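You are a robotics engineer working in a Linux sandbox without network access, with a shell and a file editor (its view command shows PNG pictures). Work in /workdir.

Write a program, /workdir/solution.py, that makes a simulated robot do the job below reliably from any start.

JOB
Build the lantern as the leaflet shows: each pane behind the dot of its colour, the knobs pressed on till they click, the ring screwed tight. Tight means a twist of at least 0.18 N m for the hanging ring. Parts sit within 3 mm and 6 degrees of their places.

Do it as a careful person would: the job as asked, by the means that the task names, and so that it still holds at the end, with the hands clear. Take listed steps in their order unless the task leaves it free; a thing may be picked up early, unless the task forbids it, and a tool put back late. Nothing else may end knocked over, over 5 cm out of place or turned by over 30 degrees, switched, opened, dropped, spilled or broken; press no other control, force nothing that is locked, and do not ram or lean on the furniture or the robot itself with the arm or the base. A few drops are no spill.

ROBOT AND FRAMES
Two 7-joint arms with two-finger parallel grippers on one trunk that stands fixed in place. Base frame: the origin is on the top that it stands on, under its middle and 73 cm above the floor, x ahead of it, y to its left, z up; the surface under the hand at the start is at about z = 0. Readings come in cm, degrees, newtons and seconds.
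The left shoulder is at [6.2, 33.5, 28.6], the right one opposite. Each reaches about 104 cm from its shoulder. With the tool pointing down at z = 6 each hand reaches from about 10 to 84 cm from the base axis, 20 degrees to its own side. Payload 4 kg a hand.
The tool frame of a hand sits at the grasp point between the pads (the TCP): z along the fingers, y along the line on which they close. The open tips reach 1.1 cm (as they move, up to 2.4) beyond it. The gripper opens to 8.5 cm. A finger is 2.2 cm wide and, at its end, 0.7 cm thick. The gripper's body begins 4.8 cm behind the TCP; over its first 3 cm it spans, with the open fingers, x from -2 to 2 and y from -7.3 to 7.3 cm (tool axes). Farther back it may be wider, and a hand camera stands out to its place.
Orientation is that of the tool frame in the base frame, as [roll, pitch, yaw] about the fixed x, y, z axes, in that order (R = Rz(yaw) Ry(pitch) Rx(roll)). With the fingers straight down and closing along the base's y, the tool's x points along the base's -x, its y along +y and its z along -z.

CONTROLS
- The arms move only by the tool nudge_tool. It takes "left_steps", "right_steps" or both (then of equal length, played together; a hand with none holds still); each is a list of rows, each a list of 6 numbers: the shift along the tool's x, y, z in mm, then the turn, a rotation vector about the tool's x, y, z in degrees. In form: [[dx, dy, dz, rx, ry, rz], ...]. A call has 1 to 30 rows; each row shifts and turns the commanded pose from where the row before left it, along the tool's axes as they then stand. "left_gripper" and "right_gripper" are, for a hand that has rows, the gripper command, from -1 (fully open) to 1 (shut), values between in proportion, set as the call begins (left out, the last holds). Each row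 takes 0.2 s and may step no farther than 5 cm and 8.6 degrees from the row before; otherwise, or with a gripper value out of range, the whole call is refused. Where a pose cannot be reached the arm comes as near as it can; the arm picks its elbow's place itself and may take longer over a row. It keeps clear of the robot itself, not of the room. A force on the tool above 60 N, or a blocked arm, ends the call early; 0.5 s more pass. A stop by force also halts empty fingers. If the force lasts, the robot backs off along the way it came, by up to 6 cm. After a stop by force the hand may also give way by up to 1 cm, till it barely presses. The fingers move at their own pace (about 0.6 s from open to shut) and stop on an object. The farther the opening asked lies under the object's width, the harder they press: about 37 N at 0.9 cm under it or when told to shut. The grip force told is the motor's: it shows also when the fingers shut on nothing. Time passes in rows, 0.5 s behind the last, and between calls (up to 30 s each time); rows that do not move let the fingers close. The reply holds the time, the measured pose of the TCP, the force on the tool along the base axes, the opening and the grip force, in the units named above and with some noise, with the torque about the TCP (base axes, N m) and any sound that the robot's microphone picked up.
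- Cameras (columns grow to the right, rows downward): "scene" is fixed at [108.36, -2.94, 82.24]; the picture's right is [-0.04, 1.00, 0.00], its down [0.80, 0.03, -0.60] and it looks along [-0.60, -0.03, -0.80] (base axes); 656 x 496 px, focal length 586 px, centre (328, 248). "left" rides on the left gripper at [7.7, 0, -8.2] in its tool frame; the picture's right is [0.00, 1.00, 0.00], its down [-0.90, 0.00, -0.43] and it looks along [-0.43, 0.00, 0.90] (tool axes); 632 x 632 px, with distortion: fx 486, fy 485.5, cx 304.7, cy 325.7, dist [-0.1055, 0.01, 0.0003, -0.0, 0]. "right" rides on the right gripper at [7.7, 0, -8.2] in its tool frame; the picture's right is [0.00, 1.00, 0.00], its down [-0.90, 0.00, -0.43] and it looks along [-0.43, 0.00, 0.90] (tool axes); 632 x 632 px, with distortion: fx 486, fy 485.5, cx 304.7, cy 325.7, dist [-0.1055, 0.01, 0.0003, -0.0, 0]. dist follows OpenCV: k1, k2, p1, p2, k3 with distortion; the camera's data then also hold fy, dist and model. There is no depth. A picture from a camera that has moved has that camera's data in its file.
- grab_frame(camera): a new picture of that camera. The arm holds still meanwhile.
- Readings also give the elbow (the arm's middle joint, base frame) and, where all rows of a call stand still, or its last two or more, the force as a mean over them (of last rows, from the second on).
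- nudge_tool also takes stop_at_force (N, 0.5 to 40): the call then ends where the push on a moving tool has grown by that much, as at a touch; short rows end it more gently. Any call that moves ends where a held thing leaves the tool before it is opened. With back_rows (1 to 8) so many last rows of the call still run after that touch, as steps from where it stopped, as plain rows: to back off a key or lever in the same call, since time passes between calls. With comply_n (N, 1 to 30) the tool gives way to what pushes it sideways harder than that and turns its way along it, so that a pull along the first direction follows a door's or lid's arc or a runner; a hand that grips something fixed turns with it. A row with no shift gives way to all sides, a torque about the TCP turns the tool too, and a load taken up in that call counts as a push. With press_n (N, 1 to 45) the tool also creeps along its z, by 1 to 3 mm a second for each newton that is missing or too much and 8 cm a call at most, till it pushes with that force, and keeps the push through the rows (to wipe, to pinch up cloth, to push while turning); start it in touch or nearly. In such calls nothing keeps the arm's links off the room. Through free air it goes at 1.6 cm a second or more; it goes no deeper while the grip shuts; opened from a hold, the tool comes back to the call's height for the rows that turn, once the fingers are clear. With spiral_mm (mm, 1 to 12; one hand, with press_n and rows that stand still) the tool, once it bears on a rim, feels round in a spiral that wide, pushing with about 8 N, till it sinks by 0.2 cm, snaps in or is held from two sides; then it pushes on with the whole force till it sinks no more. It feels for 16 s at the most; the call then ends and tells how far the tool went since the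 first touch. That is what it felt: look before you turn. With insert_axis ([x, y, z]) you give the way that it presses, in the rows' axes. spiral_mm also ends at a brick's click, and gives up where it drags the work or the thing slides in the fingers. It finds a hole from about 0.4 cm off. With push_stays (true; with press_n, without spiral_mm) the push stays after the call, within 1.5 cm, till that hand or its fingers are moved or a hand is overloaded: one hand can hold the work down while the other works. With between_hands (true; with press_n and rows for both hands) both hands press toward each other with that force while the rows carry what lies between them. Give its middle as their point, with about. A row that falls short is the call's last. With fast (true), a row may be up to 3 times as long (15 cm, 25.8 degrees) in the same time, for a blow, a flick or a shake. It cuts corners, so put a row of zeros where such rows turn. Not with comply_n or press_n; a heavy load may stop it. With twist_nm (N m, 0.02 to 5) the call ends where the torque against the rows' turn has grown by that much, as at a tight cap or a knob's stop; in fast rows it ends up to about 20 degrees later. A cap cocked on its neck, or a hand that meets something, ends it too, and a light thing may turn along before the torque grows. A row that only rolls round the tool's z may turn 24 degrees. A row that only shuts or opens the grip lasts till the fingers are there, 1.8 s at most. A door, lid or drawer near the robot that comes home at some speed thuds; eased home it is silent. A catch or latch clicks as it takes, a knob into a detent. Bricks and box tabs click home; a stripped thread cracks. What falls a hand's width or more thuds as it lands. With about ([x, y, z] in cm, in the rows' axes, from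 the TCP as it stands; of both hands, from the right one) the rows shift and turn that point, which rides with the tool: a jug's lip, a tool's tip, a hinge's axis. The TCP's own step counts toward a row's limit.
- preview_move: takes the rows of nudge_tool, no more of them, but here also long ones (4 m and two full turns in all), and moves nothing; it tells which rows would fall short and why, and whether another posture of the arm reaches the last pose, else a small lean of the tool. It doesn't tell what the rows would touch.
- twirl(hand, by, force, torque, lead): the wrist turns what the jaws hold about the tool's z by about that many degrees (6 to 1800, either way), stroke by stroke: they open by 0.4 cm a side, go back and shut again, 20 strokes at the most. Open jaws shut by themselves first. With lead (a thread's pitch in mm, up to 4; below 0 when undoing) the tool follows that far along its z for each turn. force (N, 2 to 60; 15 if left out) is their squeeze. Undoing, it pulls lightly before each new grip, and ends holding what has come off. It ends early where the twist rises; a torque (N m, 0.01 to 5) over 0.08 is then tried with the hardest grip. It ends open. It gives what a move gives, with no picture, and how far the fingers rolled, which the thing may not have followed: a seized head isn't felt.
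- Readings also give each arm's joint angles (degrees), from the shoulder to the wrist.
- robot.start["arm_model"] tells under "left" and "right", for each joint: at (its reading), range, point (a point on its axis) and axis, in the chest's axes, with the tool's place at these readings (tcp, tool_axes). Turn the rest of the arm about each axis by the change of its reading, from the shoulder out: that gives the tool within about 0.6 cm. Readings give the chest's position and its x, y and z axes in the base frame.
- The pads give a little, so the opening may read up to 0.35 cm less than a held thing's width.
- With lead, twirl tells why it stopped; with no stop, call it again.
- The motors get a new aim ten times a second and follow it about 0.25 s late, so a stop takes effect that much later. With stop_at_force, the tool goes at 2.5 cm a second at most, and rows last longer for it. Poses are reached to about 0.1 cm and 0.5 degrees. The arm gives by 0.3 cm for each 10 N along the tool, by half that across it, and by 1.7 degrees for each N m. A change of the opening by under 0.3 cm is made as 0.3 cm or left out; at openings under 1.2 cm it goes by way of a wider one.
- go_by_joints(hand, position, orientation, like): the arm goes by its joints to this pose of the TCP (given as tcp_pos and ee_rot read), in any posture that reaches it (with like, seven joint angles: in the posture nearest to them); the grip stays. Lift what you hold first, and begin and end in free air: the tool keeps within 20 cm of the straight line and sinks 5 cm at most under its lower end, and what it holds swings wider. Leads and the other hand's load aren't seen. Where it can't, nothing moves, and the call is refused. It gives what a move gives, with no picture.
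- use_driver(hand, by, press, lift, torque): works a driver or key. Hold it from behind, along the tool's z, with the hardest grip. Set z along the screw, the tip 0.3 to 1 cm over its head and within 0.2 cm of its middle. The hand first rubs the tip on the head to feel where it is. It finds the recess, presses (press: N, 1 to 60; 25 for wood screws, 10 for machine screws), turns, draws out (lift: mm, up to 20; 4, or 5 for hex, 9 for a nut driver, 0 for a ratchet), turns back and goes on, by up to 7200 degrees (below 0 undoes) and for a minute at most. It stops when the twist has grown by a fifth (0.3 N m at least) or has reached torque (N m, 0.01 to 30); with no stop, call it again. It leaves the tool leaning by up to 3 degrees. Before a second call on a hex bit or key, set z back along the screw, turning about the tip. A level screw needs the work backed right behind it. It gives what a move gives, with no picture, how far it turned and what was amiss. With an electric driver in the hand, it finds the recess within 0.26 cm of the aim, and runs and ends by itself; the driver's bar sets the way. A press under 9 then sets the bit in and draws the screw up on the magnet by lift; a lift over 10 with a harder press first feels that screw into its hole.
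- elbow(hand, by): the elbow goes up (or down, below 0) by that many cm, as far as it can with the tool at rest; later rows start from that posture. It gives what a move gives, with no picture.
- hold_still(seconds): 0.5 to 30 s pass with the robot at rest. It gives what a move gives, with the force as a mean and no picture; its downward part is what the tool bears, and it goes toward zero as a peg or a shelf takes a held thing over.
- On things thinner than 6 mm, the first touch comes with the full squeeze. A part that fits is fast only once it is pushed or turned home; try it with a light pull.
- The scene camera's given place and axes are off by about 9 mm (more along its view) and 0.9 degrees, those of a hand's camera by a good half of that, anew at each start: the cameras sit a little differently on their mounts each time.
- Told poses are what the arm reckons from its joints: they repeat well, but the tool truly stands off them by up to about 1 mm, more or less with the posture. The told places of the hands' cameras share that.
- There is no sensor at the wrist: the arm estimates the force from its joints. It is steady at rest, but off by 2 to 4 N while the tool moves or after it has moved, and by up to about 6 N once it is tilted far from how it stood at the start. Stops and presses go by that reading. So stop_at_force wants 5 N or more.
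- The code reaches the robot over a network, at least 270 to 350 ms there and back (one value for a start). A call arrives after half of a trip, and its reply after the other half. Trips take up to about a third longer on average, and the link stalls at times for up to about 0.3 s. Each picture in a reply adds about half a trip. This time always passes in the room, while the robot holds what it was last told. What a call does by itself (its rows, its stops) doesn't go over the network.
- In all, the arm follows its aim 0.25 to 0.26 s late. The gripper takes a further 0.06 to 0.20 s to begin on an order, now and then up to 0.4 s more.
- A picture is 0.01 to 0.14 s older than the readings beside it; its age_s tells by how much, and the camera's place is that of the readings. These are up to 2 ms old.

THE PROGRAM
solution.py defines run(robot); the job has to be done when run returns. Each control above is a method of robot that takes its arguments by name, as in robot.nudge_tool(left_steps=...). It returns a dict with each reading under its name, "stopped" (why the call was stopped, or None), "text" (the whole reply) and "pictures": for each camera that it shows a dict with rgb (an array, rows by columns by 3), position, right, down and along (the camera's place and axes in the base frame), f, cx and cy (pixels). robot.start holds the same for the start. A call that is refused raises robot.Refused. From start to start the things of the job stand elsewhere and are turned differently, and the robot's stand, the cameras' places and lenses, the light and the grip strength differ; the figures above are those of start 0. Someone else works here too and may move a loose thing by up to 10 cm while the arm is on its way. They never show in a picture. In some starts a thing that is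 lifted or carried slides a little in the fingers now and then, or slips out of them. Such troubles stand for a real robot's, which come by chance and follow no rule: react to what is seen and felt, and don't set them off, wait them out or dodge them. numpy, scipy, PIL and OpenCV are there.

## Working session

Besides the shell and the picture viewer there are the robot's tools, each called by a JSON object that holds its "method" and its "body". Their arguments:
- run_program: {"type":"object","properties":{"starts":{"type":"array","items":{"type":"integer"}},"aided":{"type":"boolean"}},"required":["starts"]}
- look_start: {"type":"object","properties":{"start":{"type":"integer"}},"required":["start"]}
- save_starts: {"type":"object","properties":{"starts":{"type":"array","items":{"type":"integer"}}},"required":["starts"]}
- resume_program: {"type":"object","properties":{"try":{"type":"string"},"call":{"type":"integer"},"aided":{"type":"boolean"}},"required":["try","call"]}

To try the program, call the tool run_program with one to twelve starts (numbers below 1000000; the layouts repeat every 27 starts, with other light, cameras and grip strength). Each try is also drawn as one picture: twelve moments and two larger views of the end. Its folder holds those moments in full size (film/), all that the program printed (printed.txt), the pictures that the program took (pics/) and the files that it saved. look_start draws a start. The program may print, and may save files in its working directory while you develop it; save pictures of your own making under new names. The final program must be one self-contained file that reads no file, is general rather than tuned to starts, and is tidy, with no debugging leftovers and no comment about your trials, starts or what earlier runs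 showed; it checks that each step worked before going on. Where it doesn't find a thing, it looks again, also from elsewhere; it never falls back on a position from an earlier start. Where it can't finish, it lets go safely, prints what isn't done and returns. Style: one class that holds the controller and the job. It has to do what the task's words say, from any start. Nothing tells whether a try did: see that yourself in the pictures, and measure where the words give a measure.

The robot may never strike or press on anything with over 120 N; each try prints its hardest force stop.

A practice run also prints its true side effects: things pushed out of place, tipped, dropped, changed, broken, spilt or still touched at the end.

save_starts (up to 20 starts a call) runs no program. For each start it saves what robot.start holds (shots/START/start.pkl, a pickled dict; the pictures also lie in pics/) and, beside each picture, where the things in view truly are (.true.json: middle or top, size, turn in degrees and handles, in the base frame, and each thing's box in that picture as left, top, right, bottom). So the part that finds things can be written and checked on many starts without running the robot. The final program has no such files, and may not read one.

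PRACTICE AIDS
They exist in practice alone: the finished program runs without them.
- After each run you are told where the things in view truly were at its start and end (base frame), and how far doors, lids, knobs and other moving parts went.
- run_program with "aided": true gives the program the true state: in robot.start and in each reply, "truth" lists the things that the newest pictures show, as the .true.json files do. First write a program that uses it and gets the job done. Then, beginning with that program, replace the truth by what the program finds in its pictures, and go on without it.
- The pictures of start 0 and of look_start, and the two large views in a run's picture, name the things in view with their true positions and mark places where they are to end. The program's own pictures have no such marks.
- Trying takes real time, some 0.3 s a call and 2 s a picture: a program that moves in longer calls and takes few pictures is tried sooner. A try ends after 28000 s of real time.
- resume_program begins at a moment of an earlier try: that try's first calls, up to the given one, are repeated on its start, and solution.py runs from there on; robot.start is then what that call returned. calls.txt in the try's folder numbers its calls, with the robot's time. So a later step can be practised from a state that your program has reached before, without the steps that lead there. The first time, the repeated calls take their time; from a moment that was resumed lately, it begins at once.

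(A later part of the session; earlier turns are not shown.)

```bash
cd /workdir; cat src/a_geometry.py
```

```text
"""Builds the stained-glass lantern of the leaflet with a two-armed robot.

Every part is described by a few convex pieces. Their outlines are fitted to the pictures of the
hand cameras to find the part on the table, in the fingers and on its seat; the same pieces keep the
hands clear of the room. Lengths are in cm, angles in degrees, poses are 4 x 4 matrices.
"""
import functools
import itertools
import math
from types import SimpleNamespace

import cv2
import numpy as np
from scipy import ndimage
from scipy.spatial import ConvexHull
from scipy.spatial.transform import Rotation

X, Y, Z = np.eye(3)
HANDS = ('left', 'right')
OTHER = {'left': 'right', 'right': 'left'}


# ---------------------------------------------------------------- poses

def shift(offset):
    pose = np.eye(4)
    pose[:3, 3] = offset
    return pose


def turn(axis, degrees=1.0):
    """Rotation by the vector axis * degrees."""
    pose = np.eye(4)
    pose[:3, :3] = cv2.Rodrigues(np.asarray(axis, float) * math.radians(degrees))[0]
    return pose


def pose_of(origin, y, z):
    """The pose at origin with this z axis and a y axis as near to y as can be."""
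    z = unit(z)
    y = unit(y - z * (z @ y))
    pose = shift(origin)
    pose[:3, :3] = np.column_stack([np.cross(y, z), y, z])
    return pose


def moved(pose, offset, rotation=(0, 0, 0)):
    """The pose, shifted and turned about its own origin, both along the base axes."""
    result = turn(rotation) @ pose
    result[:3, 3] = pose[:3, 3] + offset
    return result


def inverse(pose):
    return np.linalg.inv(pose)


def carry(pose, points):
    return np.asarray(points, float) @ pose[:3, :3].T + pose[:3, 3]


def difference(start, goal):
    """Shift and rotation vector from one pose to another, along the base axes."""
    rotation = np.degrees(cv2.Rodrigues(goal[:3, :3] @ start[:3, :3].T)[0][:, 0])
    return goal[:3, 3] - start[:3, 3], rotation


def distance(a, b):
    return float(np.linalg.norm(a[:3, 3] - b[:3, 3]))


def unit(vector):
    return np.asarray(vector, float) / np.linalg.norm(vector)


def heading(degrees):
    return np.array([math.cos(math.radians(degrees)), math.sin(math.radians(degrees)), 0.0])


def bearing(vector):
    return math.degrees(math.atan2(vector[1], vector[0]))


def angle(a, b):
    return math.degrees(math.acos(np.clip(unit(a) @ unit(b), -1, 1)))


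def tilt(pose):
    return angle(pose[:3, 2], Z)


def levelled(pose, height):
    """The pose, set upright at this height."""
    return shift([*pose[:2, 3], height]) @ turn(Z, bearing(pose[:3, 0]))


def between(start, goal, share):
    offset, rotation = difference(start, goal)
    return moved(start, offset * share, rotation * share)


# ---------------------------------------------------------------- shapes

def circle(radius, height, sides=24):
    return np.array([radius * heading(360 * i / sides) + height * Z for i in range(sides)])


def lathe(*profile, sides=24):
    """A convex solid of revolution from (radius, height) pairs."""
    return np.vstack([circle(radius, height, sides) for radius, height in profile])


def box(xs, ys, zs):
    return np.array(list(itertools.product(xs, ys, zs)), float)


def around(points, count, first=0.0):
    """Copies of a piece, spread evenly round the z axis."""
    return [carry(turn(Z, first + 360 * i / count), points) for i in range(count)]


def hoop(section, count):
    """Convex segments of a ring about z whose cross-section is given as (radius, height) pairs."""
    half = 180 / count
    stretch = 1 + math.radians(half) ** 2 / 3
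    return around([r * stretch * heading(a) + h * Z for r, h in section for a in (-half, half)], count)


def solid(pieces):
    """The faces of convex pieces: rows of outward normal and offset, and each piece's first row."""
    faces = [np.unique(ConvexHull(piece).equations.round(4), axis=0) for piece in pieces]
    return np.vstack(faces), np.cumsum([0] + [len(f) for f in faces[:-1]])


def depth_outside(body, points):
    """About how far each point lies outside a solid; below zero within it."""
    faces, firsts = body
    return np.maximum.reduceat(points @ faces[:, :3].T + faces[:, 3], firsts, axis=1).min(axis=1)


def behind(body, eye, points):
    """Which points a solid hides from the eye."""
    faces, firsts = body
    start = faces[:, :3] @ eye + faces[:, 3]
    rate = (points - eye) @ faces[:, :3].T + 1e-9
    crossing = -start / rate
    enters = np.maximum.reduceat(np.where(rate < 0, crossing, 0), firsts, axis=1)
    leaves = np.minimum.reduceat(np.where(rate > 0, crossing, 0.99), firsts, axis=1)
    return (enters < np.minimum(leaves, 0.99)).any(axis=1)


def skin(pieces, spacing=0.9):
    """Points that cover the surface of convex pieces."""
    points = []
    for piece in pieces:
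        for a, b, c in piece[ConvexHull(piece).simplices]:
            n = math.ceil(max(np.linalg.norm([b - a, c - a, c - b], axis=1)) / spacing)
            i, j = np.nonzero(np.add.outer(np.arange(n + 1), np.arange(n + 1)) <= n)
            points.append(a + np.outer(i, b - a) / n + np.outer(j, c - a) / n)
    points = np.vstack(points)
    return points[np.unique(np.round(points / (0.6 * spacing)), axis=0, return_index=True)[1]]


def shape(bulk, spacing=0.9):
    """Something that hides and obstructs, made of convex pieces."""
    return SimpleNamespace(bulk=bulk, corners=np.vstack(bulk), body=solid(bulk), skin=skin(bulk, spacing))


def model(name, looks, bulk, core, rests, falls=(), opaque=False, holder=None, spacing=0.9, **details):
    """A kind of thing.

    looks: (material, convex piece) pairs whose outline is looked for; bulk: its coarse shape, which
    hides some of that outline if opaque; core: (material, point) pairs that a search tests; rests:
    the poses it may lie in; falls: those it may end in when it drops among other things; holder: the
    shape of what it may stand in.
    """
    ends = np.cumsum([0] + [len(piece) for _, piece in looks])
    return SimpleNamespace(
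        name=name, points=np.vstack([piece for _, piece in looks]), core=core, rests=rests, falls=list(falls),
        opaque=opaque, holder=holder,
        pieces=[(material, a, b) for (material, _), a, b in zip(looks, ends, ends[1:])],
        **vars(shape(bulk, spacing)), **details)


def made_of(material, pieces):
    return [(material, np.asarray(piece, float)) for piece in pieces]


def spun(pose, span, step):
    return [turn(Z, yaw) @ pose for yaw in np.arange(0, span, step)]


def on_side(height, slope=0.0):
    """Poses of a thing that lies on its side with its origin at this height."""
    return spun(shift(height * Z) @ turn(X, 90 + slope), 360, 20)


def along_axis(*heights):
    return [height * Z for height in heights]


def grip(height, closing, width, cover, lying=False, low=False, early=0.0):
    """A way to hold a part.

    height: where on its axis; closing: along which of its axes (None: any way across); width: how wide
    it is there; cover: how far the finger tips pass that point; lying: it only serves for a part that
    lies; low: the tips go down to the table, but no farther; early: how high over its seat the part is let go.
    """
    return SimpleNamespace(height=height, closing=closing, width=width, cover=cover, lying=lying or low, low=low,
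                           early=early)


UPRIGHT = [np.eye(4)]
BOARD = 0.8
FLOOR, POST_TOP, COLLAR, EAVES, PIN_TOP = 1.8, 12.6, 13.8, 13.88, 15.2
PIN_CIRCLE, DOT_CIRCLE, GROOVE = 8.1, 7.7, 6.13
COLOURS = ('red', 'gold', 'green', 'blue')
PEG = lathe((0.38, FLOOR), (0.38, 3.3), (0.28, 3.4), sides=12)
PINS = (around(lathe((0.6, 13.4), (0.6, COLLAR), sides=12) + PIN_CIRCLE * X, 4, 45)
        + around(lathe((0.22, COLLAR), (0.22, 15.05), (0.14, PIN_TOP), sides=8) + PIN_CIRCLE * X, 4, 45))
DOTS = list(zip(COLOURS * 2, around(circle(0.63, FLOOR + 0.05, 16) + DOT_CIRCLE * X, 8, 22.5)))
FRAME = model(
    'frame', DOTS + made_of('gold', PINS + [PEG]),
    [lathe((9.4, 0), (9.4, FLOOR), sides=8)]
    + around(box((5.95, 7.05), (-0.8, 0.8), (FLOOR, POST_TOP)), 8)
    + around(box((5.75, 6.5), (-2.2, 2.2), (FLOOR, FLOOR + 0.6)), 8, 22.5)
    + around(lathe((0.35, FLOOR), (0.35, 13.4), (0.2, PIN_TOP), sides=4) + PIN_CIRCLE * X, 4, 45),
    [(colour, dot.mean(axis=0)) for colour, dot in DOTS] + made_of('gold', around([PIN_CIRCLE, 0, COLLAR], 4, 45)),
    spun(np.eye(4), 180, 3), opaque=True, symmetry=180)

CANDLESTICK = model(
    'candlestick',
    made_of('gold', [lathe((1.9, 0), (1.9, 0.4)), lathe((0.88, 0.4), (0.88, 1.8), (0.55, 2.6)),
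                     lathe((0.55, 2.6), (0.85, 3.45), (0.55, 4.3)), lathe((0.55, 4.3), (1.0, 4.8)),
                     lathe((1.9, 4.8), (1.9, 5.2)), lathe((1.33, 5.2), (1.33, 7.5))]),
    [lathe((1.9, 0), (1.9, 0.4), sides=8), lathe((0.85, 0.4), (0.85, 4.8), sides=6),
     lathe((1.9, 4.8), (1.9, 5.2), sides=8), lathe((1.33, 5.2), (1.33, 7.5), sides=8)],
    made_of('gold', [*along_axis(1, 2, 3.5, 5, 6, 7), *circle(1.3, 0.3, 6), *circle(1.3, 5, 6), *circle(0.8, 7, 6)]),
    UPRIGHT + on_side(1.9), symmetry=0,
    grips=[grip(6.85, None, 2.66, 1.2), grip(2.9, None, 1.75, 0.9)])

PAN = model(
    'drip pan', made_of('steel', hoop([(2.8, 1.1), (2.45, 1.1), (1.42, 0.25)], 20)),
    [lathe((2.8, 0), (2.8, 1.1), sides=10)], made_of('steel', circle(2.1, 0.7, 12)),
    UPRIGHT, symmetry=0, grips=[grip(0.65, None, 5.6, 0.45)])

CANDLE = model(
    'candle', made_of('wax', [lathe((1.0, 0), (1.0, 4.65))]),
    [lathe((1.0, 0), (1.0, 5.0), sides=8)],
    made_of('wax', [*circle(0.5, 1.4, 3), *circle(0.5, 2.5, 3), *circle(0.5, 3.5, 3), *circle(0.5, 4.5, 3)]),
    UPRIGHT + on_side(1.0), holder=shape([lathe((1.6, 0), (1.6, 1.3), sides=8)]), symmetry=0,
    grips=[grip(3.9, None, 2.0, 0.8), grip(2.5, None, 2.0, 0.8)])

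HOLDER = shape([box((-2.9, 2.9), (-1.0, 1.0), (0, 2.0))])
SHEET = box((-2.2, 2.2), (-0.15, 0.15), (0, 12))
UPSIDE_DOWN = shift(12 * Z) @ turn(X, 180)
PANES = {colour: model(
    f'{colour} pane'.replace('gold', 'yellow'), made_of(colour, [SHEET]), [SHEET],
    made_of(colour, box((-1.7, 0, 1.7), (0,), (3, 6, 9, 10.5, 11.6))),
    spun(np.eye(4), 180, 10) + on_side(0.15),
    on_side(2.15) + [pose for slope in (-16, -40, -65) for pose in on_side(0.15, slope)], holder=HOLDER, symmetry=180,
    grips=[grip(11.0, Y, 0.3, 0.8)] + [grip(height, X, 4.4, 0.5, low=True) for height in (6, 3.5, 1.2)])
    for colour in COLOURS}

STAR = [shift([4.39, 0, 1.7]) @ turn(Y, 42) @ turn(Z, 45 * i) for i in range(4)]
STARS = [piece for pose in STAR
         for piece in around(carry(pose, [0.85 * X, 0.41 * Y, -0.85 * X, -0.41 * Y]), 8, 22.5)]
STUD = lathe((0.29, 6.2), (0.29, 8.25), (0.2, 8.4), sides=12)
SHELL = [lathe((7.35, 0), (7.35, 0.3), sides=8), lathe((6.1, 0.3), (2.3, 3.4), sides=8),
         lathe((2.6, 3.4), (2.6, 3.8), sides=8)]
ROOF = model(
    'roof', made_of('gold', STARS + [STUD]) + made_of('steel', SHELL + [lathe((1.55, 3.8), (1.55, 6.2))] + around(
        lathe((0.9, 0), (0.9, 0.3), sides=16) + PIN_CIRCLE * X, 4, 45)),
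    SHELL + [lathe((1.55, 3.8), (1.55, 6.2), sides=8), lathe((0.3, 6.2), (0.3, 8.4), sides=4)]
    + around(lathe((0.9, 0), (0.9, 0.3), sides=6) + PIN_CIRCLE * X, 4, 45),
    made_of('gold', around([4.39, 0, 1.7], 8, 22.5) + along_axis(7.3))
    + made_of('steel', around([6.3, 0, 0.3], 8, 22.5) + around([8.6, 0, 0.3], 4, 45) + around([7.6, 0, 0.3], 4, 45)),
    spun(np.eye(4), 90, 5), opaque=True, spacing=0.5, symmetry=90, grips=[grip(5.2, None, 3.1, 1.0)])

KNOB = model(
    'knob', made_of('gold', [lathe((0.75, 0), (0.75, 1.2), (0.6, 1.6), (0.33, 1.95), (0.05, 2.15))]),
    [lathe((0.75, 0), (0.75, 1.3), (0.2, 2.1), sides=6)],
    made_of('gold', [*circle(0.5, 0.3, 4), *circle(0.5, 1.1, 4), *along_axis(1.8)]),
    UPRIGHT + on_side(0.75), symmetry=0,
    grips=[grip(height, None, 1.5, 0.55, early=0.25) for height in (0.95, 1.15)]
    + [grip(1.07, Z, 2.15, 0.55, lying=True)])

TOOTH = [[r, y, 1.0] for r in (1.75, 2.05) for y in (-0.42, 0.42)] + [[1.75, 0, 1.7], [2.05, 0, 1.7]]
CROWN = model(
    'crown', made_of('gold', hoop([(1.65, 0), (2.12, 0), (2.12, 1), (1.65, 1)], 16) + around(TOOTH, 12)),
    hoop([(1.65, 0), (2.0, 0), (2.0, 1.5), (1.65, 1.5)], 8), made_of('gold', circle(1.9, 0.8, 12)),
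    spun(np.eye(4), 30, 10), symmetry=0, grips=[grip(0.65, None, 4.24, 0.45)])

HOOD = model(
    'smoke hood', made_of('copper', [lathe((2.6, 0), (2.6, 0.6), (0.35, 1.2))]),
    [lathe((2.6, 0), (2.6, 0.6), (0.4, 1.2), sides=10)], made_of('copper', [*circle(2.1, 0.6, 8), *circle(1, 0.8, 4)]),
    UPRIGHT, symmetry=0, grips=[grip(0.4, None, 5.2, 0.28)])

NUT = (0.88, 0), (0.88, 1.05), (0.45, 1.5)
LOOP = shift(2.7 * Z) @ turn(X, 90)
RING = model(
    'ring', made_of('gold', [lathe(*NUT)] + [
        carry(LOOP, piece) for piece in hoop([(1.2 + x, y) for x, y, _ in circle(0.28, 0, 8)], 12)]),
    [lathe(*NUT, sides=8), carry(LOOP, lathe((1.46, -0.22), (1.46, 0.22), sides=8))],
    made_of('gold', [*circle(0.5, 0.3, 4), *circle(0.5, 1.0, 4), *carry(LOOP, circle(1.2, 0, 10))]),
    spun(np.eye(4), 180, 20) + on_side(1.06, 11), symmetry=180,
    grips=[grip(3.1, Y, 0.55, 1.0), grip(0.1, None, 1.76, 0.65, lying=True), grip(2.7, X, 2.92, 0.6, low=True)])
PASSED_ON = [RING, *PANES.values()]


def nearest_alike(kind, pose, reference):
    """Of the poses in which a thing looks the same, the one that is turned least from a reference."""
    spin = bearing(reference[:3, 0] @ pose[:3, :3])
    return pose @ turn(Z, kind.symmetry * round(spin / kind.symmetry) if kind.symmetry else spin)


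def seat(step, kind, pose, host=None, depth=2.0, caught=0.8, toll=0.0, onward=None):
    """A place for a part: the leaflet's step, what goes there, its pose in the frame, onto what it
    slides, from how high, from which height on it can no longer fall off, and what speaks against it.
    A place in the air has onward: how the part is to sit in the hand that takes it over there."""
    return SimpleNamespace(step=step, kind=kind, pose=pose, host=host, depth=depth, caught=caught, toll=toll,
                           onward=onward)


SEATS = [
    seat(2, CANDLESTICK, shift(FLOOR * Z), FRAME, 1.6, 0.8),
    seat(3, PAN, shift((FLOOR + 5.25) * Z), CANDLESTICK, 2.25, 1.4),
    seat(4, CANDLE, shift((FLOOR + 6.0) * Z), CANDLESTICK, 1.5, 0.9),
    *[seat(5, PANES[colour], turn(Z, 22.5 + 45 * i) @ shift([GROOVE, 0, FLOOR]) @ turn(Z, 90), FRAME,
           POST_TOP - FLOOR, 7.0) for i, colour in enumerate(COLOURS * 2)],
    seat(6, ROOF, shift(EAVES * Z), FRAME, PIN_TOP - EAVES, 0.65),
    *[seat(7, KNOB, shift(PIN_CIRCLE * heading(45 + 90 * i) + (EAVES + 0.3) * Z), FRAME, 1.05, 0.7) for i in range(4)],
    seat(8, CROWN, shift((EAVES + 3.8) * Z), ROOF, 2.4, 1.4),
    seat(9, HOOD, shift((EAVES + 6.2) * Z), ROOF, 2.2, 1.3),
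    seat(10, RING, shift((EAVES + 7.45) * Z), ROOF, 1.0, 1.3)]
```

```bash
cd /workdir; cat src/b_vision.py; cat src/c_arm.py
```

```text
# ---------------------------------------------------------------- the hand

OPEN = 8.5
CAMERA_MOUNT = pose_of([7.7, 0, -8.2], np.array([-0.9, 0, -0.43]), [-0.43, 0, 0.9])


def finger_reach(width):
    """How far the finger tips pass the TCP at this opening."""
    return math.sqrt(5.75 ** 2 - (width / 2 - 0.55) ** 2) - 3.32


@functools.lru_cache(maxsize=None)
def hand_shape(millimetres):
    inner, tip = millimetres / 20, finger_reach(millimetres / 10)
    finger = [box((-1.1, 1.1), (inner, inner + 0.75), (tip - 3.8, tip)),
              np.vstack([box((-0.8, 0.8), (inner + 0.5, inner + 1.2), (tip - 1.2,)),
                         box((-1.3, 1.3), (inner + 0.1, inner + 1.6), (tip - 4.0,))]),
              np.vstack([box((-1.95, 1.95), (inner, inner + 1.6), (tip - 4.4,)), box((-1.95, 1.95), (0.8, 3.8), (-9.0,))]),
              np.vstack([box((-1.35, 1.35), (inner, inner + 1.6), (tip - 4.0,)),
                         box((-1.35, 1.35), (inner + 3.3,), (tip - 4.8, tip - 6.0)),
                         box((-1.35, 1.35), (0.8, 6.8), (-9.0,))])]
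    front = finger + [piece * [1, -1, 1] for piece in finger] + [box((-3.2, 3.2), (-3.0, 3.0), (-9.0, -6.2))]
    back = [lathe((4.9, -9.0), (4.9, -36.0), sides=8), box((3.0, 10.4), (-2.8, 2.8), (-13.5, -7.2))]
    return SimpleNamespace(**vars(shape(front + back, 3.0)), front=shape(front, 3.0), tips=np.vstack(front[0:8:4]))


def gripper(width):
    """The hand in its tool frame at an opening: fingers, links and body in front, then wrist and camera."""
    return hand_shape(round(10 * float(np.clip(width, 0, OPEN))))


# ---------------------------------------------------------------- pictures

TABLE_TINT = np.array([0.875, 1.0, 0.9], np.float32)
CELL = 0.4
GRID = np.stack(np.meshgrid(np.arange(0, 100, CELL), np.arange(-76, 64, CELL), [0.0], indexing='ij'), axis=-1)[:, :, 0]
MATERIALS = {
    'gold': lambda warm, yellow, light: ramp(yellow - warm / 3, 0.17, 0.32) * band(warm, 0.04, 0.42, 0.1),
    'red': lambda warm, yellow, light: ramp(warm - yellow, 0.04, 0.22) * ramp(warm, 0.12, 0.25),
    'green': lambda warm, yellow, light: ramp(yellow - 0.8 * warm, 0.23, 0.42) * ramp(warm, 0.18, 0.06),
    'blue': lambda warm, yellow, light: ramp(yellow, 0.0, -0.17),
    'copper': lambda warm, yellow, light: ramp(warm, 0.26, 0.36) * band(yellow, 0.1, 0.28, 0.07),
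    'wax': lambda warm, yellow, light: (
        band(warm, 0.0, 0.11, 0.06) * band(yellow, 0.1, 0.21, 0.04) * ramp(light, 0.4, 0.6)),
    'steel': lambda warm, yellow, light: (
        band(warm, -0.04, 0.04, 0.06) * ramp(yellow, 0.12, 0.06) * ramp(light, 0.3, 0.6)),
    'table': lambda warm, yellow, light: (
        band(warm, -0.17, -0.09, 0.04) * band(yellow, 0.06, 0.15, 0.04) * ramp(light, 0.4, 0.6)),
    'wood': lambda warm, yellow, light: (
        band(warm, 0.17, 0.3, 0.04) * band(yellow, 0.1, 0.22, 0.05) * ramp(light, 0.8, 0.65)),
    'paper': lambda warm, yellow, light: (
        band(warm, -0.03, 0.06, 0.04) * band(yellow, -0.03, 0.06, 0.04) * ramp(light, 0.55, 0.8)),
}


def ramp(values, zero, one):
    return np.clip((values - zero) / (one - zero), 0, 1)


def band(values, low, high, soft):
    return ramp(values, low - soft, low) * ramp(values, high + soft, high)


def table_colour(rgb):
    """The mean colour of the mint table top in a picture, or None if little of it shows."""
    pixels = cv2.blur(rgb, (5, 5))[::4, ::4].reshape(-1, 3).astype(np.float32) + 1
    red, blue = pixels[:, 0] / pixels[:, 1], pixels[:, 2] / pixels[:, 1]
    mint = (red > 0.76) & (red < 0.945) & (blue > 0.76) & (blue < 1.0) & (pixels[:, 1] > 95)
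    return np.median(pixels[mint], axis=0) if mint.mean() > 0.08 else None


def likeness(view, material):
    """For each pixel, from 0 to 255, how much it looks like a material."""
    if material not in view.maps:
        r, g, b = cv2.split(cv2.GaussianBlur(view.rgb.astype(np.float32), (3, 3), 0.6) * view.gain)
        top = np.maximum(np.maximum(r, g), b) + 0.04
        view.maps[material] = (255 * MATERIALS[material]((r - g) / top, (g - b) / top, g)).astype(np.uint8)
    return view.maps[material]


def project(view, points, camera=None):
    """Base-frame points in pixels of an ideal lens, counted from the picture's centre."""
    camera = view.camera if camera is None else camera
    local = (points - camera[:3, 3]) @ camera[:3, :3]
    return view.focus * local[..., :2] / np.maximum(local[..., 2:], 0.5)


def to_pixels(view, ideal):
    k1, k2, p1, p2, _ = view.distortion
    x, y = np.moveaxis(ideal / view.focus, -1, 0)
    r2 = np.minimum(x * x + y * y, 2.0)
    scale = 1 + k1 * r2 + k2 * r2 * r2
    bent = [x * scale + 2 * p1 * x * y + p2 * (r2 + 2 * x * x), y * scale + p1 * (r2 + 2 * y * y) + 2 * p2 * x * y]
    return (np.stack(bent, axis=-1) * view.focus + view.centre).astype(np.float32)


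def sample(image, pixels):
    """The image's values, scaled to 1, at a 2-D array of pixel places; zero outside it."""
    return cv2.remap(image, pixels, None, cv2.INTER_LINEAR) / np.float32(255)


def uncovered(view, screens):
    """Where a picture shows none of these (shape, pose) pairs."""
    free = np.full(view.rgb.shape[:2], 255, np.uint8)
    for thing, pose in screens + view.screens:
        for piece in thing.bulk:
            pixels = to_pixels(view, project(view, carry(pose, piece))).clip(-3000, 3000)
            cv2.fillConvexPoly(free, cv2.convexHull(pixels.round().astype(np.int32)), 0)
    return cv2.erode(free, np.ones((7, 7)))


def outline(view, kind, pose, spacing=3.0):
    """Points of a thing's outline in a picture: in its own frame, with normals and materials."""
    ideal = project(view, carry(pose, kind.points)).clip(-2000, 2000)
    corner = np.clip(ideal.min(axis=0), -450, 450) - 4
    size = (np.clip(ideal.max(axis=0), -450, 450) + 5 - corner).astype(int)
    ideal = (ideal - corner).astype(np.float32)
    materials = list(dict.fromkeys(material for material, _, _ in kind.pieces))
    masks = np.zeros((len(materials), size[1] * 2, size[0] * 2), np.uint8)
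    edges = []
    for material, first, last in kind.pieces:
        hull = cv2.convexHull(ideal[first:last], returnPoints=False)[:, 0] + first
        cv2.fillConvexPoly(masks[materials.index(material)], (ideal[hull] * 32).astype(np.int32), 1, shift=4)
        edges += zip(hull, [*hull[1:], hull[0]], itertools.repeat(materials.index(material)))
    a, b, numbers = np.array(edges).T
    step = ideal[b] - ideal[a]
    length = np.minimum(np.linalg.norm(step, axis=1), 1000)
    ends = np.cumsum(length)
    places = np.arange(spacing / 2, ends[-1], spacing)
    edge = np.searchsorted(ends, places)
    share = 1 - (ends[edge] - places)[:, None] / length[edge, None]
    normals = step[edge, ::-1] * [1, -1] / np.linalg.norm(step[edge], axis=1)[:, None]
    column, row = np.round(2 * (ideal[a[edge]] + share * step[edge] + 1.2 * normals)).astype(int).T
    keep = (column >= 0) & (row >= 0) & (column < masks.shape[2]) & (row < masks.shape[1])
    keep[keep] = masks[numbers[edge][keep], row[keep], column[keep]] == 0
    points = kind.points[a[edge]] * (1 - share) + kind.points[b[edge]] * share
    return points[keep], normals[keep], np.array(materials)[numbers[edge][keep]]


def match_edges(view, kind, pose, reach, screens):
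    """Looks across a thing's expected outline, up to reach cm, for the edge of its material."""
    points, normals, materials = outline(view, kind, pose)
    world = carry(pose, points)
    ideal = project(view, world)
    pixels = to_pixels(view, ideal)
    keep = np.all((pixels > 6) & (pixels < np.array(view.rgb.shape[1::-1]) - 7), axis=1)
    for thing, place in screens + view.screens + [(kind, pose)] * kind.opaque:
        local = inverse(place)
        keep[keep] = ~behind(thing.body, carry(local, view.camera[:3, 3]), carry(local, world[keep]))
    points, normals, materials, ideal = points[keep], normals[keep], materials[keep], ideal[keep]
    zoom = view.focus[0] / distance(view.camera, pose)
    reach = int(np.clip(round(reach * zoom), 3, 24))
    offsets = np.arange(-reach - 3, reach + 4.0)
    profiles = np.zeros((len(points), len(offsets)), np.float32)
    lines = to_pixels(view, ideal[:, None] + normals[:, None] * offsets[:, None])
    for material in set(materials):
        profiles[materials == material] = sample(likeness(view, material), lines[materials == material])
    fall = ndimage.correlate1d(profiles, np.array([0.4, 0.6, 0, -0.6, -0.4]), axis=1)[:, 2:-2]
    best = np.argmax(fall[:, 1:-1] * (1 - 0.4 * np.abs(offsets[3:-3]) / (reach + 1)), axis=1)
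    before, peak, after = (fall[np.arange(len(best)), best + i] for i in range(3))
    offset = best - reach + np.clip((after - before) / (2 * np.maximum(2 * peak - before - after, 1e-3)), -0.5, 0.5)
    weight = ramp(peak, 0.15, 0.45)
    return SimpleNamespace(view=view, points=points, normals=normals, reach=reach, weight=weight,
                           found=ideal + normals * offset[:, None],
                           borne=weight * ramp(np.abs(offset) / max(1, 0.04 * zoom), 2.5, 1.2))


def misfit(match, pose, camera=None):
    """How many pixels the outline at a pose lies off the matched edges."""
    return np.sum((project(match.view, carry(pose, match.points), camera) - match.found) * match.normals, axis=1)


def robust_fit(errors, weights, values, slack, scale):
    """Gauss-Newton steps that shrink errors(values), heed outliers little and keep values near zero."""
    for _ in range(3):
        error = errors(values)
        slopes = np.column_stack([(errors(values + 0.01 * e) - error) / 0.01 for e in np.eye(len(values))])
        weighted = slopes.T * (0.3 * weights / (1 + (error / scale) ** 2) ** 2)
        stiffness = np.diag(1 / np.square(slack))
        values = values - np.linalg.solve(weighted @ slopes + stiffness, weighted @ error + stiffness @ values)
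    return values


def agreement(views, kind, pose, screens, reach=0.12, doubt=8):
    """The share of a thing's visible outline that the pictures bear out; so many points are counted
    against it in any case."""
    borne = np.concatenate([match_edges(view, kind, pose, reach, screens).borne for view in views])
    return float(borne.sum() / (len(borne) + doubt))


def fit(views, kind, pose, slack, screens, hinge=None, reach=0.7):
    """Fits a thing's pose to pictures. slack: how far it may well shift along and turn about the axes
    of hinge. A seventh unknown takes up by how many pixels the pictures swell its outline."""
    hinge = shift(pose[:3, 3]) if hinge is None else hinge
    local = inverse(hinge) @ pose

    def posed(values):
        return hinge @ shift(values[:3]) @ turn(values[3:6]) @ local

    values = np.zeros(7)
    for span in np.geomspace(reach, 0.1, 5):
        matches = [match_edges(view, kind, posed(values), span, screens) for view in views]
        values = robust_fit(
            lambda v: np.concatenate([misfit(match, posed(v)) for match in matches]) + v[6],
            np.concatenate([match.weight for match in matches]), values, (*slack, 0.7),
            np.concatenate([np.full(len(match.weight), 0.5 * match.reach) for match in matches]))
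    return posed(values), agreement(views, kind, posed(values), screens)


def window(centre, radius):
    """The part of the grid round a point."""
    return GRID[np.abs(GRID[:, 0, 0] - centre[0]) < radius][:, np.abs(GRID[0, :, 1] - centre[1]) < radius]


def cells(points):
    """The grid cells under points."""
    index = np.round((np.asarray(points)[..., :2] - GRID[0, 0, :2]) / CELL).astype(int)
    return tuple(np.moveaxis(np.clip(index, 0, np.array(GRID.shape[:2]) - 1), -1, 0))


def disc(radius):
    size = 2 * round(radius / CELL) + 1
    return cv2.getStructuringElement(cv2.MORPH_ELLIPSE, (size, size))


def layers(views, grid, screens):
    """Returns layer(material, level): a map that tells for each cell of a grid, at the height
    level * CELL, how much the pictures agree on that material there."""
    masks = [uncovered(view, screens) for view in views]

    @functools.lru_cache(maxsize=None)
    def layer(material, level):
        pixels = [to_pixels(view, project(view, grid + level * CELL * Z)) for view in views]
        seen = [sample(mask, places) for mask, places in zip(masks, pixels)]
        votes = sum(sample(likeness(view, material), p) * s for view, p, s in zip(views, pixels, seen))
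        return votes / np.maximum(sum(seen), min(2, len(views)))
    return layer


def guesses(layer, grid, kind, region, supports, fallen=False):
    """Poses within a region of a grid where a thing's core points lie in its materials, best first."""
    found = []
    for rest, support in itertools.product(kind.rests + kind.falls * fallen, supports):
        score = np.zeros(region.shape, np.float32)
        for material, point in kind.core:
            i, j, level = np.round((carry(rest, point) + support * Z) / CELL).astype(int)
            score += np.roll(layer(material, level), (-i, -j), axis=(0, 1))
        score = (cv2.GaussianBlur(score, (3, 3), 0.6) - 0.7 * cv2.blur(score, (15, 15))) * region / len(kind.core)
        for _ in range(3 if len(kind.rests) > 3 else 8):
            i, j = np.unravel_index(np.argmax(score), score.shape)
            found.append((score[i, j], shift(grid[i, j] + support * Z) @ rest))
            score[max(i - 5, 0):i + 6, max(j - 5, 0):j + 6] = 0
    return [pose for score, pose in sorted(found, key=lambda f: -f[0]) if score > 0.1]


def with_holder(kind, pose, screens):
    """The screens, and the holder that may hide the foot of a standing thing."""
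    return screens + [(kind.holder, pose)] * bool(kind.holder and stands(pose))


def settled(kind, pose):
    """The nearest pose in which a thing rests on the table or on a board."""
    rest = min(kind.rests, key=lambda rest: abs(tilt(rest) - tilt(pose)))
    axis, middle = 0 if stands(rest) else 2, kind.corners.mean(axis=0)
    rest = turn(Z, bearing(pose[:3, axis]) - bearing(rest[:3, axis])) @ rest
    offset = carry(pose, middle) - carry(rest, middle)
    return moved(rest, [*offset[:2], BOARD if offset[2] > BOARD / 2 else 0.0])


def fit_at_rest(views, kind, pose, screens, reach=0.7):
    """Fits a loose thing, taking it to rest on the table or a board unless it clearly does not."""
    screens = with_holder(kind, pose, screens)
    slack = (1, 1, 0.5, 10, 10, 20) if len(views) > 1 else (1, 1, 0.02, 0.2, 0.2, 20)
    pose, quality = fit(views, kind, pose, slack, screens, reach=reach)
    rest = settled(kind, pose)
    if abs(tilt(rest) - tilt(pose)) < 15 and distance(rest, pose) < 0.9:
        rest, borne = fit(views, kind, rest, (1, 1, 0.03, 0.01, 0.01, 20), screens, reach=0.3)
        if borne > quality - 0.06:
            return rest, borne
    return pose, quality


def detect(views, kind, grid, region, screens, fallen):
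    """The pose within a region of a grid at which a thing best explains the pictures, and how well."""
    poses = guesses(layers(views, grid, screens), grid, kind, region, (0.0, BOARD), fallen)[:40]
    poses.sort(key=lambda pose: -agreement(views, kind, pose, with_holder(kind, pose, screens), 0.3))
    fits = [fit_at_rest(views, kind, pose, screens) for pose in poses[:5]]
    return max(fits, key=lambda found: found[1], default=(None, 0.0))


def blobs(mask, least_area):
    """The connected patches of a grid mask that cover at least this many square cm."""
    labels, count = ndimage.label(mask)
    return [labels == i for i in range(1, count + 1) if np.sum(labels == i) * CELL ** 2 >= least_area]


def hull_of(mask):
    filled = np.zeros(mask.shape, np.uint8)
    if mask.any():
        cv2.fillConvexPoly(filled, cv2.convexHull(cv2.findNonZero(mask.astype(np.uint8))), 1)
    return filled > 0


def opened(mask, radius):
    return cv2.morphologyEx(mask.astype(np.uint8), cv2.MORPH_OPEN, disc(radius)) > 0


def leaflet_heights(points):
    """How high the leaflet stands over the points of its footprint: it rises from the long side that
    faces away from the robot."""
    outward = max((heading(yaw) for yaw in range(-90, 90, 2)),
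                  key=lambda way: np.sum(points @ way > np.max(points @ way) - 2.5))
    return np.minimum(3 + 1.5 * (np.max(points @ outward) - points @ outward), 26)


def chart(views, screens):
    """Maps the table: its extent, where it is bare, and how high boards and bulky things stand on it."""
    layer = layers(views, GRID, screens)
    nothing = np.zeros(GRID.shape[:2], bool)
    bare = layer('table', 0) > 0.3
    top = hull_of(functools.reduce(np.logical_or, blobs(opened(bare, 0.8), 120), nothing))
    wood = cv2.blur(layer('wood', 2), (5, 5)) > 0.4
    boards = functools.reduce(np.logical_or, map(hull_of, blobs(opened(wood & top, 1.2), 150)), nothing)
    taken = nothing.copy()
    for thing, pose in screens:
        under = nothing.copy()
        under[cells(carry(pose, thing.corners))] = True
        taken |= hull_of(under)
    heights = BOARD * cv2.erode(boards.astype(np.uint8), disc(1.0))
    for patch in blobs(opened(top & ~bare & ~boards & ~taken, 3.0), 280):
        patch = hull_of(patch)
        heights[patch] = leaflet_heights(GRID[patch]) if layer('paper', 0)[patch].mean() > 0.2 else 12.0
    return SimpleNamespace(top=top, bare=bare & top, heights=heights)


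# ---------------------------------------------------------------- the arm

WRIST, LINK_RADIUS = 31.0, 6.5
COLUMN = lathe(*[(7.5, height) for height in range(0, 60, 3)], sides=16)
STILL = [0.0] * 6
LOWEST_JOINTS = np.array([-165, -120, -170, 14, -170, 12, -165])
HIGHEST_JOINTS = np.array([165, 120, 170, 141, 170, 113, 165])


def read_arm(start, hand):
    """An arm's joint axes in the base frame, which way its last joint rolls the tool, and points on the
    columns that carry the arms."""
    told = start['arm_model'][hand]
    chest = pose_of(start['chest position'], *np.array(start['chest axes'], float)[1:])
    points = carry(chest, told['point'])
    return SimpleNamespace(
        at=told['at'], points=points, axes=[unit(chest[:3, :3] @ axis) for axis in told['axis']],
        shoulder=np.array([*points[0, :2], points[1, 2]]), floor=np.zeros(GRID.shape[:2]),
        columns=np.vstack([COLUMN + points[0] * [1, side, 0] for side in (1, -1)]),
        spin=np.sign(np.dot(told['axis'][6], told['tool_axes'][2])),
        tool=chest @ pose_of(told['tcp'], *np.array(told['tool_axes'], float)[1:]))


def forward(arm, joints):
    """The tool's pose at these joint angles, with each joint's axis and a point on it."""
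    pose, axes, points = np.eye(4), [], []
    for axis, point, at, joint in zip(arm.axes, arm.points, arm.at, joints):
        axes.append(pose[:3, :3] @ axis)
        points.append(carry(pose, point))
        step = turn(axis, joint - at)
        step[:3, 3] = point - step[:3, :3] @ point
        pose = pose @ step
    return pose @ arm.tool, np.array(axes), np.array(points)


def wrist_from_shoulder(arm, tool):
    return tool[:3, 3] - WRIST * tool[:3, 2] - arm.shoulder


def spare(joints):
    return np.minimum(joints - LOWEST_JOINTS, HIGHEST_JOINTS - joints)


def links_clear(arm, points):
    """Whether the upper arm and the forearm stay above the arm's floor, given the points of its joints."""
    links = np.vstack([np.linspace(arm.shoulder, points[3], 8)[2:], np.linspace(points[3], points[5], 6)])
    return bool(np.all(links[:, 2] > arm.floor[cells(links)]))


def solve(arm, tool):
    """Joint angles with the elbow up that reach a tool pose, all but the last within limits and with the
    links clear of the room; or None."""
    wrist = wrist_from_shoulder(arm, tool)
    if not 22 < np.linalg.norm(wrist) < 74:
        return None
    joints = np.array([np.sign(arm.axes[0][2]) * bearing(wrist), 30, 0, 80, 0, 70, 0])
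    pose, axes, _ = forward(arm, joints)
    joints[6] = bearing(tool[:3, 0] @ pose[:3, :3]) * np.sign(axes[6] @ pose[:3, 2])
    used = [0, 1, 3, 4, 5, 6]
    for _ in range(25):
        pose, axes, points = forward(arm, joints)
        offset, rotation = difference(pose, tool)
        error = np.concatenate([offset, 20 * np.radians(rotation)])
        if np.abs(error).max() < 0.05:
            joints = (joints + 180) % 360 - 180
            return joints if spare(joints)[:6].min() > 0 and links_clear(arm, points) else None
        slopes = np.hstack([np.cross(axes, pose[:3, 3] - points), 20 * axes])[used]
        step = np.degrees(np.linalg.solve(slopes @ slopes.T + np.eye(6), slopes @ error))
        joints[used] += step * min(1, 30 / np.abs(step).max())
    return None


def strain(arm, tool):
    """How near to its limits the arm comes at a tool pose: 0 when at ease, infinite out of reach."""
    joints = solve(arm, tool) if gap(gripper(OPEN / 2), tool, arm.columns) > 2.5 else None
    if joints is None or spare(joints).min() < 0:
        return math.inf
    return float(np.sum(ramp(spare(joints), 25, 0) ** 2))


def rows_between(start, goal, pace, swing=6.0):
    """Rows for nudge_tool that lead straight from one tool pose to another and come to rest there."""
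    offset, rotation = difference(start, goal)
    count = math.ceil(max(np.linalg.norm(offset) / pace, np.linalg.norm(rotation) / swing, 1))
    axes = [between(start, goal, i / count)[:3, :3] for i in range(count)]
    return [(np.concatenate([10 * offset @ a, rotation @ a]) / count).tolist() for a in axes] + [STILL]


def rolls(degrees, step):
    """Rows for nudge_tool that turn the tool about its own axis and come to rest."""
    count = math.ceil(abs(degrees) / step)
    return [[0.0] * 5 + [float(degrees / count)]] * count + [STILL] * 2


def gap(thing, pose, points):
    """The least distance, up to 3 cm, between a shape at a pose and some points."""
    local = carry(inverse(pose), points)
    near = np.all((local > thing.corners.min(axis=0) - 3) & (local < thing.corners.max(axis=0) + 3), axis=1)
    return float(depth_outside(thing.body, local[near]).min(initial=3.0))


def headroom(thing, pose, heights):
    """How far a shape at a pose stays above a height map."""
    points = carry(pose, np.vstack([thing.skin, thing.corners]))
    return float(np.min(points[:, 2] - heights[cells(points)]))


def backed(tool, length):
    return tool @ shift(-length * Z)


def raised(pose, height):
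    return moved(pose, height * Z)


def stands(pose):
    return tilt(pose) < 40
```

```bash
cd /workdir; cat tmp/t6.py; echo ------; cat tmp/mock.py; echo ------; cat dev/x4.py; echo -----; cat dev/mk.py; echo ----; cat tmp/off.py; echo ---; cat tmp/ed.py; cat tmp/lg.sh
```

```text
exec(open('/workdir/tmp/off.py').read())
def builder(run,n=None):
    L=Log(run); n=n or min(int(f.split('_')[-1][:-2]) for f in glob.glob(L.dir+'/**/state_*',recursive=True)); st=L.state(n); b=LanternBuilder.__new__(LanternBuilder)
    def thing(d): return SimpleNamespace(**{'tries':0, 'tried':[], **d, 'kind': KINDS[d['kind']], **{k: None if d.get(k) is None else SEATS[d[k]] for k in ('seat','goal')}})
    vars(b).update(st['d']); b.frame = thing(st['frame']); b.parts = [thing(p) for p in st['parts']]; b.load = None
    s=int(L.dir.split('start')[-1]); f=f'/workdir/shots/{s}/start.pkl'
    if not hasattr(b.arms['left'],'spin'):
        start=pickle.load(open(f,'rb')); b.arms={h:read_arm(start,h) for h in HANDS}
    for a in b.arms.values(): a.columns=np.vstack([COLUMN + a.points[0] * [1, side, 0] for side in (1, -1)])
    b.frame.sure=True
    b.update_floor(); b.log=L
    return b
def trial(b,part,goals):
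    for i in range(4):
        t=time.time(); b.update_floor(); p0=part.pose
        r=b.choose(part,goals)
        if not r:
            for along in b.ways_out(part):
                if ps:=b.pushers(part,along): break
            else: print('  '*i+part.kind.name,desc(part.pose),'FAIL','%.1fs'%(time.time()-t)); return goals[0]
            c,h,tool=min(ps,key=lambda p:p[0]); print('  '*i+part.kind.name,desc(part.pose),f'SHOVE {bearing(along):.0f} {h} cost {c:.2f}',desc(tool),'%.1fs'%(time.time()-t)); part.pose=moved(part.pose,SHOVE*along); continue
        c,g,pose=b.placing(b.arms[r.hand],part,r.hold,r.way,r.goals); tool=part.pose@inverse(r.hold); t2=pose@inverse(r.hold)
        print('  '*i+part.kind.name,desc(part.pose),f'cost {r.cost:.2f} (place {c:.2f}) {r.hand} h {r.way.height} w {r.way.width} aside {carry(r.hold,r.way.height*Z)[0]:.2f} lean {180-tilt(tool):.0f}->{180-tilt(t2):.0f} to {"seat" if g.host else "stand" if stands(pose) else "lie"}','j7 %.0f'%solve(b.arms[r.hand],t2)[6] if part.kind is RING else '','%.1fs'%(time.time()-t),flush=True)
        if g.host: return g
        part.pose=settled(part.kind,pose)
    return goals[0]
def dry(b,steps=range(2,11)):
    for step in range(2,11):
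        while waiting := [part for part in b.parts if not part.seat and b.seats_for(part, step)]:
            part=min(waiting,key=b.turn_of); g=trial(b,part,b.seats_for(part,step)) if step in steps and part.pose is not None else b.seats_for(part,step)[0]
            part.seat=part.goal=g; part.pose=b.place_of(g)
if __name__=='__main__':
    for r in sys.argv[2:]: print('==',r); dry(builder(r),eval(sys.argv[1]))
------
exec(open('/workdir/tmp/t6.py').read().split("if __name__")[0])
class Mock:
    class Refused(Exception): pass
    def __init__(s,b):
        s.b=b; s.T={h:pose_of(b.arms[h].shoulder*[1,1,0]+38*heading(35*g)+40*Z,heading(35*g-90),-Z) for h,g in (('left',1),('right',-1))}; s.w={h:8.5 for h in HANDS}; s.n=0; s.t=0; s.turn=0; s.target=None
    def rd(s,stopped=None,text=''):
        r=dict(stopped=stopped,text=text,time_s=s.t); s.n+=1
        for h in HANDS:
            T=s.T[h]; a=SimpleNamespace(**{**vars(s.b.arms[h]),'floor':np.zeros(GRID.shape[:2])}); j=solve(a,T)
            if j is None: print('   !! unreachable',h,desc(T)); j=np.zeros(7)
            r.update({h+'_tcp_pos':T[:3,3].tolist(),h+'_ee_rot':Rotation.from_matrix(T[:3,:3]).as_euler('xyz',degrees=True).tolist(),h+'_grip_width':s.w[h],h+'_joint angles':j.tolist(),h+'_ft_force':[-1,-2,20],h+'_wrist_torque':[0,0,.4*(s.turn>2200 and s.w[h]<1)]})
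        return r
    def nudge_tool(s,**a):
        h='left' if 'left_steps' in a else 'right'; rows=a[h+'_steps']; json.dumps(a); assert 1<=len(rows)<=30
        if h+'_gripper' in a: s.w[h]=max((1-a[h+'_gripper'])/2*8.5, s.target or 0)
        for r in rows:
            assert np.linalg.norm(r[:3])<=50 and (np.linalg.norm(r[3:])<=8.6 or not any(r[:5]) and abs(r[5])<=24),r
            s.T[h]=s.T[h]@shift(np.array(r[:3])/10)@turn(r[3:]); s.t+=.2
            if 'press_n' in a: s.turn+=r[5]
            if 'twist_nm' in a and s.turn>2200: return s.rd('torque')
        s.t+=1
        return s.rd(text='heard: snap\n' if a.get('press_n',0)>30 else '')
    def go_by_joints(s,**a):
        json.dumps(a); T=shift(a['position']); T[:3,:3]=Rotation.from_euler('xyz',a['orientation'],degrees=True).as_matrix(); s.T[a['hand']]=T; s.t+=3; return s.rd()
    def hold_still(s,seconds): s.t+=1; return s.rd()
b=builder(sys.argv[1]); m=b.robot=Mock(b); b.reading=m.rd(); b.aimed=b.tool; b.clicked=False; b.doubts=[]
b.search=lambda part:setattr(part,"sure",True); b.survey=lambda:None; b.look=lambda:1; b.refine=lambda part,views:part.pose; b.check_hold=lambda v:None; b.track=lambda v:True
def fit(views,kind,pose,*a,**k): return pose, 0.9-0.01*pose[2,3]
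g0=b.grasp
def grasp(way,tool): m.target=way.width; return g0(way,tool)
b.grasp=grasp
r0=b.release
def release(): m.target=None; r0()
b.release=release
i0=b.install
def install(part,step): i0(part,step); print(part.kind.name,bool(part.seat),m.n,round(m.t),flush=True)
b.install=install
s0=b.slide_on; fails=[2,9,10]; cnt=[0]
def slide_on(goal,tool):
    cnt[0]+=1
    if cnt[0] in fails and goal.host: raise RuntimeError('test')
    return s0(goal,tool)+(0.5 if cnt[0] in (4,5) else 0)
b.slide_on=slide_on
b.run()
------
QUIET = True
_take = LanternBuilder.take
def take(self, part, plan):
    _take(self, part, plan)
    if any(part is p for p in DROPS):
        DROPS[:] = [p for p in DROPS if p is not part]
        goal = moved(self.aimed, [*RNG.uniform(-1.5, 1.5, 2), RNG.uniform(4, 10)])
        if strain(self.arm, goal) == math.inf: goal = raised(self.aimed, 4)
        self.move(between(self.aimed, goal, 0.5))
        self.play(rows_between(self.aimed, goal, 1.2), **{f'{self.hand}_gripper': float(1 - 2 * min(self.width + 0.7, 8.5) / OPEN)})
        self.aimed = self.tool
        self.jaws(0)
        raise RuntimeError(f'TEST DROP from {desc(self.tool @ self.load.hold)}')
LanternBuilder.take = take
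def build(self):
    global DROPS, RNG
    RNG = np.random.default_rng(int(abs(self.frame.pose[0, 3] * 1000)))
    DROPS = [p for p in self.parts if RNG.random() < {'pane': 0.3, 'knob': 0.2, 'candlestick': 0.8, 'pan': 0.8, 'candle': 0.8}.get(p.kind.name.split()[-1], 0.5)]
    for step in range(2, 11):
        while waiting := [part for part in self.parts if not part.seat and self.seats_for(part, step) and part.tries < 8]:
            part = min(waiting, key=self.turn_of)
            if not self.fitted(self.seats_for(part, step)[0].host): break
            part.tries += 1
            if not self.attempt(part.kind.name, self.install, part, step):
                self.attempt('letting go', self.let_go)
            if part.tries == 8 and not part.seat: print(f'FAILED {part.kind.name}')
LanternBuilder.build = build
-----
"""mk.py [final] [-v] [-s statefile] [-e experiment.py]"""
import sys,glob,base64
a=sys.argv[1:]
src=''.join(open(f).read() for f in sorted(glob.glob('/workdir/src/*.py')))
if 'final' not in a:
    src+=open('/workdir/dev/debug.py').read()
    src+=f"VERBOSE = {'-v' in a}\n"
    st=base64.b64encode(open(a[a.index('-s')+1],'rb').read()).decode() if '-s' in a else ''
    src+=f"STATE = {st!r}\n"
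    if '-e' in a: src+=open(a[a.index('-e')+1]).read()
compile(src,'solution.py','exec')
open('/workdir/solution.py','w').write(src)
----
import sys,time,json,glob,os,pickle
src=''.join(open(f).read() for f in sorted(glob.glob('/workdir/src/*.py')))
exec(compile(src,'core','exec'))
np.set_printoptions(suppress=True,linewidth=200)
KINDS = {k.name: k for k in [FRAME, CANDLESTICK, PAN, CANDLE, ROOF, KNOB, CROWN, HOOD, RING, *PANES.values()]}
def mkview(path,cal=np.zeros(6),width=8.5):
    c=json.load(open(path.replace('.png','.json'))); rgb=cv2.imread(path)[:,:,::-1].copy()
    b=os.path.basename(path); hand='left' if 'left' in b else 'right' if 'right' in b else 'scene'
    told=pose_of(c['position'],np.array(c['down']),np.array(c['along']))
    tc=table_colour(rgb)
    if tc is None: tc=np.array([140,160,144],np.float32)
    return SimpleNamespace(name=hand,rgb=rgb,gain=TABLE_TINT/tc,told=told,camera=told@shift(cal[:3])@turn(cal[3:6]),focus=np.array([c['f'],c.get('fy',c['f'])]),centre=np.array([c['cx'],c['cy']]),distortion=c.get('dist',[0]*5),maps={},screens=[] if hand=='scene' else [(gripper(width).front,told@inverse(CAMERA_MOUNT))])
class Log:
    def __init__(s,run):
        s.dir=glob.glob(f'/workdir/runs/{run}*')[0]; s.d=pickle.load(open(glob.glob(s.dir+'/**/log.pkl',recursive=True)[0],'rb')); s.fits=s.d['fits']; s.table=s.d['table']
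        s.pics={int(os.path.basename(f).split('_')[0]):f for f in glob.glob(s.dir+'/pics/*.png') if not os.path.basename(f).startswith('000')}
        s.order=dict(zip(sorted(s.d['views']),sorted(s.pics)))
    def view(s,n,camera=None):
        d=dict(s.d['views'][n]); v=SimpleNamespace(**d,rgb=cv2.imread(s.pics[s.order[n]])[:,:,::-1].copy(),maps={})
        v.screens=[] if v.name=='scene' else [(gripper(v.width).front,v.tool)]
        if camera is not None: v.camera=camera
        return v
    def fit(s,i):
        f=SimpleNamespace(**s.fits[i]); f.views=[s.view(n,c) for n,c in f.views]; f.kind=KINDS[f.kind]; f.screens=[(KINDS[k],p) for k,p in f.screens if k]; return f
    def state(s,n):
        import zlib; return pickle.loads(zlib.decompress(open(glob.glob(s.dir+f'/**/state_{n}.z',recursive=True)[0],'rb').read()))
def draw(view,items,screens=[],sc=1,crop=None,mat=None,tag=None):
    im=view.rgb[:,:,::-1].copy() if mat is None else cv2.cvtColor(likeness(view,mat),cv2.COLOR_GRAY2BGR)
    x0=y0=0
    if crop:
        c=to_pixels(view,project(view,carry(items[0][1],items[0][0].points)))
        if crop=='auto': crop=int(np.clip((c.max(0)-c.min(0)).max()*1.3+20,60,632)); sc=sc/crop
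        c=(c.min(0)+c.max(0))/2
        x0,y0=np.clip(c-crop/2,0,632-crop).astype(int); im=im[y0:y0+crop,x0:x0+crop]
    im=cv2.resize(im,None,fx=sc,fy=sc,interpolation=cv2.INTER_CUBIC)
    for kind,pose in items:
        m=match_edges(view,kind,pose,.12,[x for x in screens if x[1] is not pose]); px=to_pixels(view,project(view,carry(pose,m.points)))
        for p,w in zip(px,m.borne):
            cv2.circle(im,tuple((((p-[x0,y0]+.5)*sc-.5)*8).astype(int)),8 if sc>1.2 else 4,(255,255,0) if w>.5 else (255,0,255),-1,cv2.LINE_AA,3)
    if tag: cv2.putText(im,str(tag),(3,14),0,.5,(0,0,255),1)
    return im
def grid(ims,cols,f='/workdir/tmp/s.png'):
    ims=list(ims); H=max(i.shape[0] for i in ims); W=max(i.shape[1] for i in ims)
    ims=[np.pad(i,((0,H-i.shape[0]+2),(0,W-i.shape[1]+2),(0,0))) for i in ims]
    while len(ims)%cols: ims.append(ims[0]*0)
    cv2.imwrite(f,np.vstack([np.hstack(ims[i:i+cols]) for i in range(0,len(ims),cols)]))
def desc(T): return 'None' if T is None else f"{T[:3,3].round(2)} tilt {tilt(T):.1f} yaw {bearing(T[:3,0]):.1f} ax {bearing(T[:3,2]):.0f}"
def chart_im(t):
    im=np.zeros(GRID.shape[:2]+(3,),np.uint8); im[t.top]=(90,90,90); im[t.bare]=(120,200,120); im[t.heights>.5]=(40,80,140); im[t.heights>11]=(0,140,255); im[t.heights>20]=(255,255,255); return im
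if os.path.exists('/workdir/tmp/s.png'): os.remove('/workdir/tmp/s.png')
---
def edit(path, *pairs):
    p='/workdir/'+path; s=open(p).read()
    for a,b in zip(pairs[::2],pairs[1::2]):
        assert s.count(a)==1, (s.count(a), a)
        s=s.replace(a,b)
    open(p,'w').write(s)
def method(name, new, path='src/d_job.py', indent='    '):
    "replace a def (method or function) by new text"
    import re
    p='/workdir/'+path; s=open(p).read()
    m=re.search(r'^'+indent+r'def '+name+r'\(.*?(?=^'+(indent+r'(?:def |@|# ---)|^\S' if indent else r'(?!\s|$)')+r'|\Z)', s, re.S|re.M)
    assert m, name
    old=m.group(0); tail=old[len(old.rstrip('\n')):]
    s=s[:m.start()]+(new.strip('\n')+tail if new.strip() else '')+s[m.end():]
    open(p,'w').write(s)
#!/bin/bash
# lg.sh run from to [grep]
awk -F'[][]' -v a=$2 -v b=$3 '$2>=a && $2<=b' /workdir/runs/$1*/log.txt | grep -v "so far" | grep -E "${4:-.}" | sed -E "s/'insert_axis': \[[^]]*\]//; s/nudge_tool/n/; s/go_by_joints \{[^}]*\}/GO/; s/'stop_at_force'/sf/; s/(_gripper': -?[01]\.[0-9]{2})[0-9]*/\1/; s/\[[0-9.]+s cpu.*//; s/ +/ /g; s/, / /g" | cut -c1-${W:-170}
```

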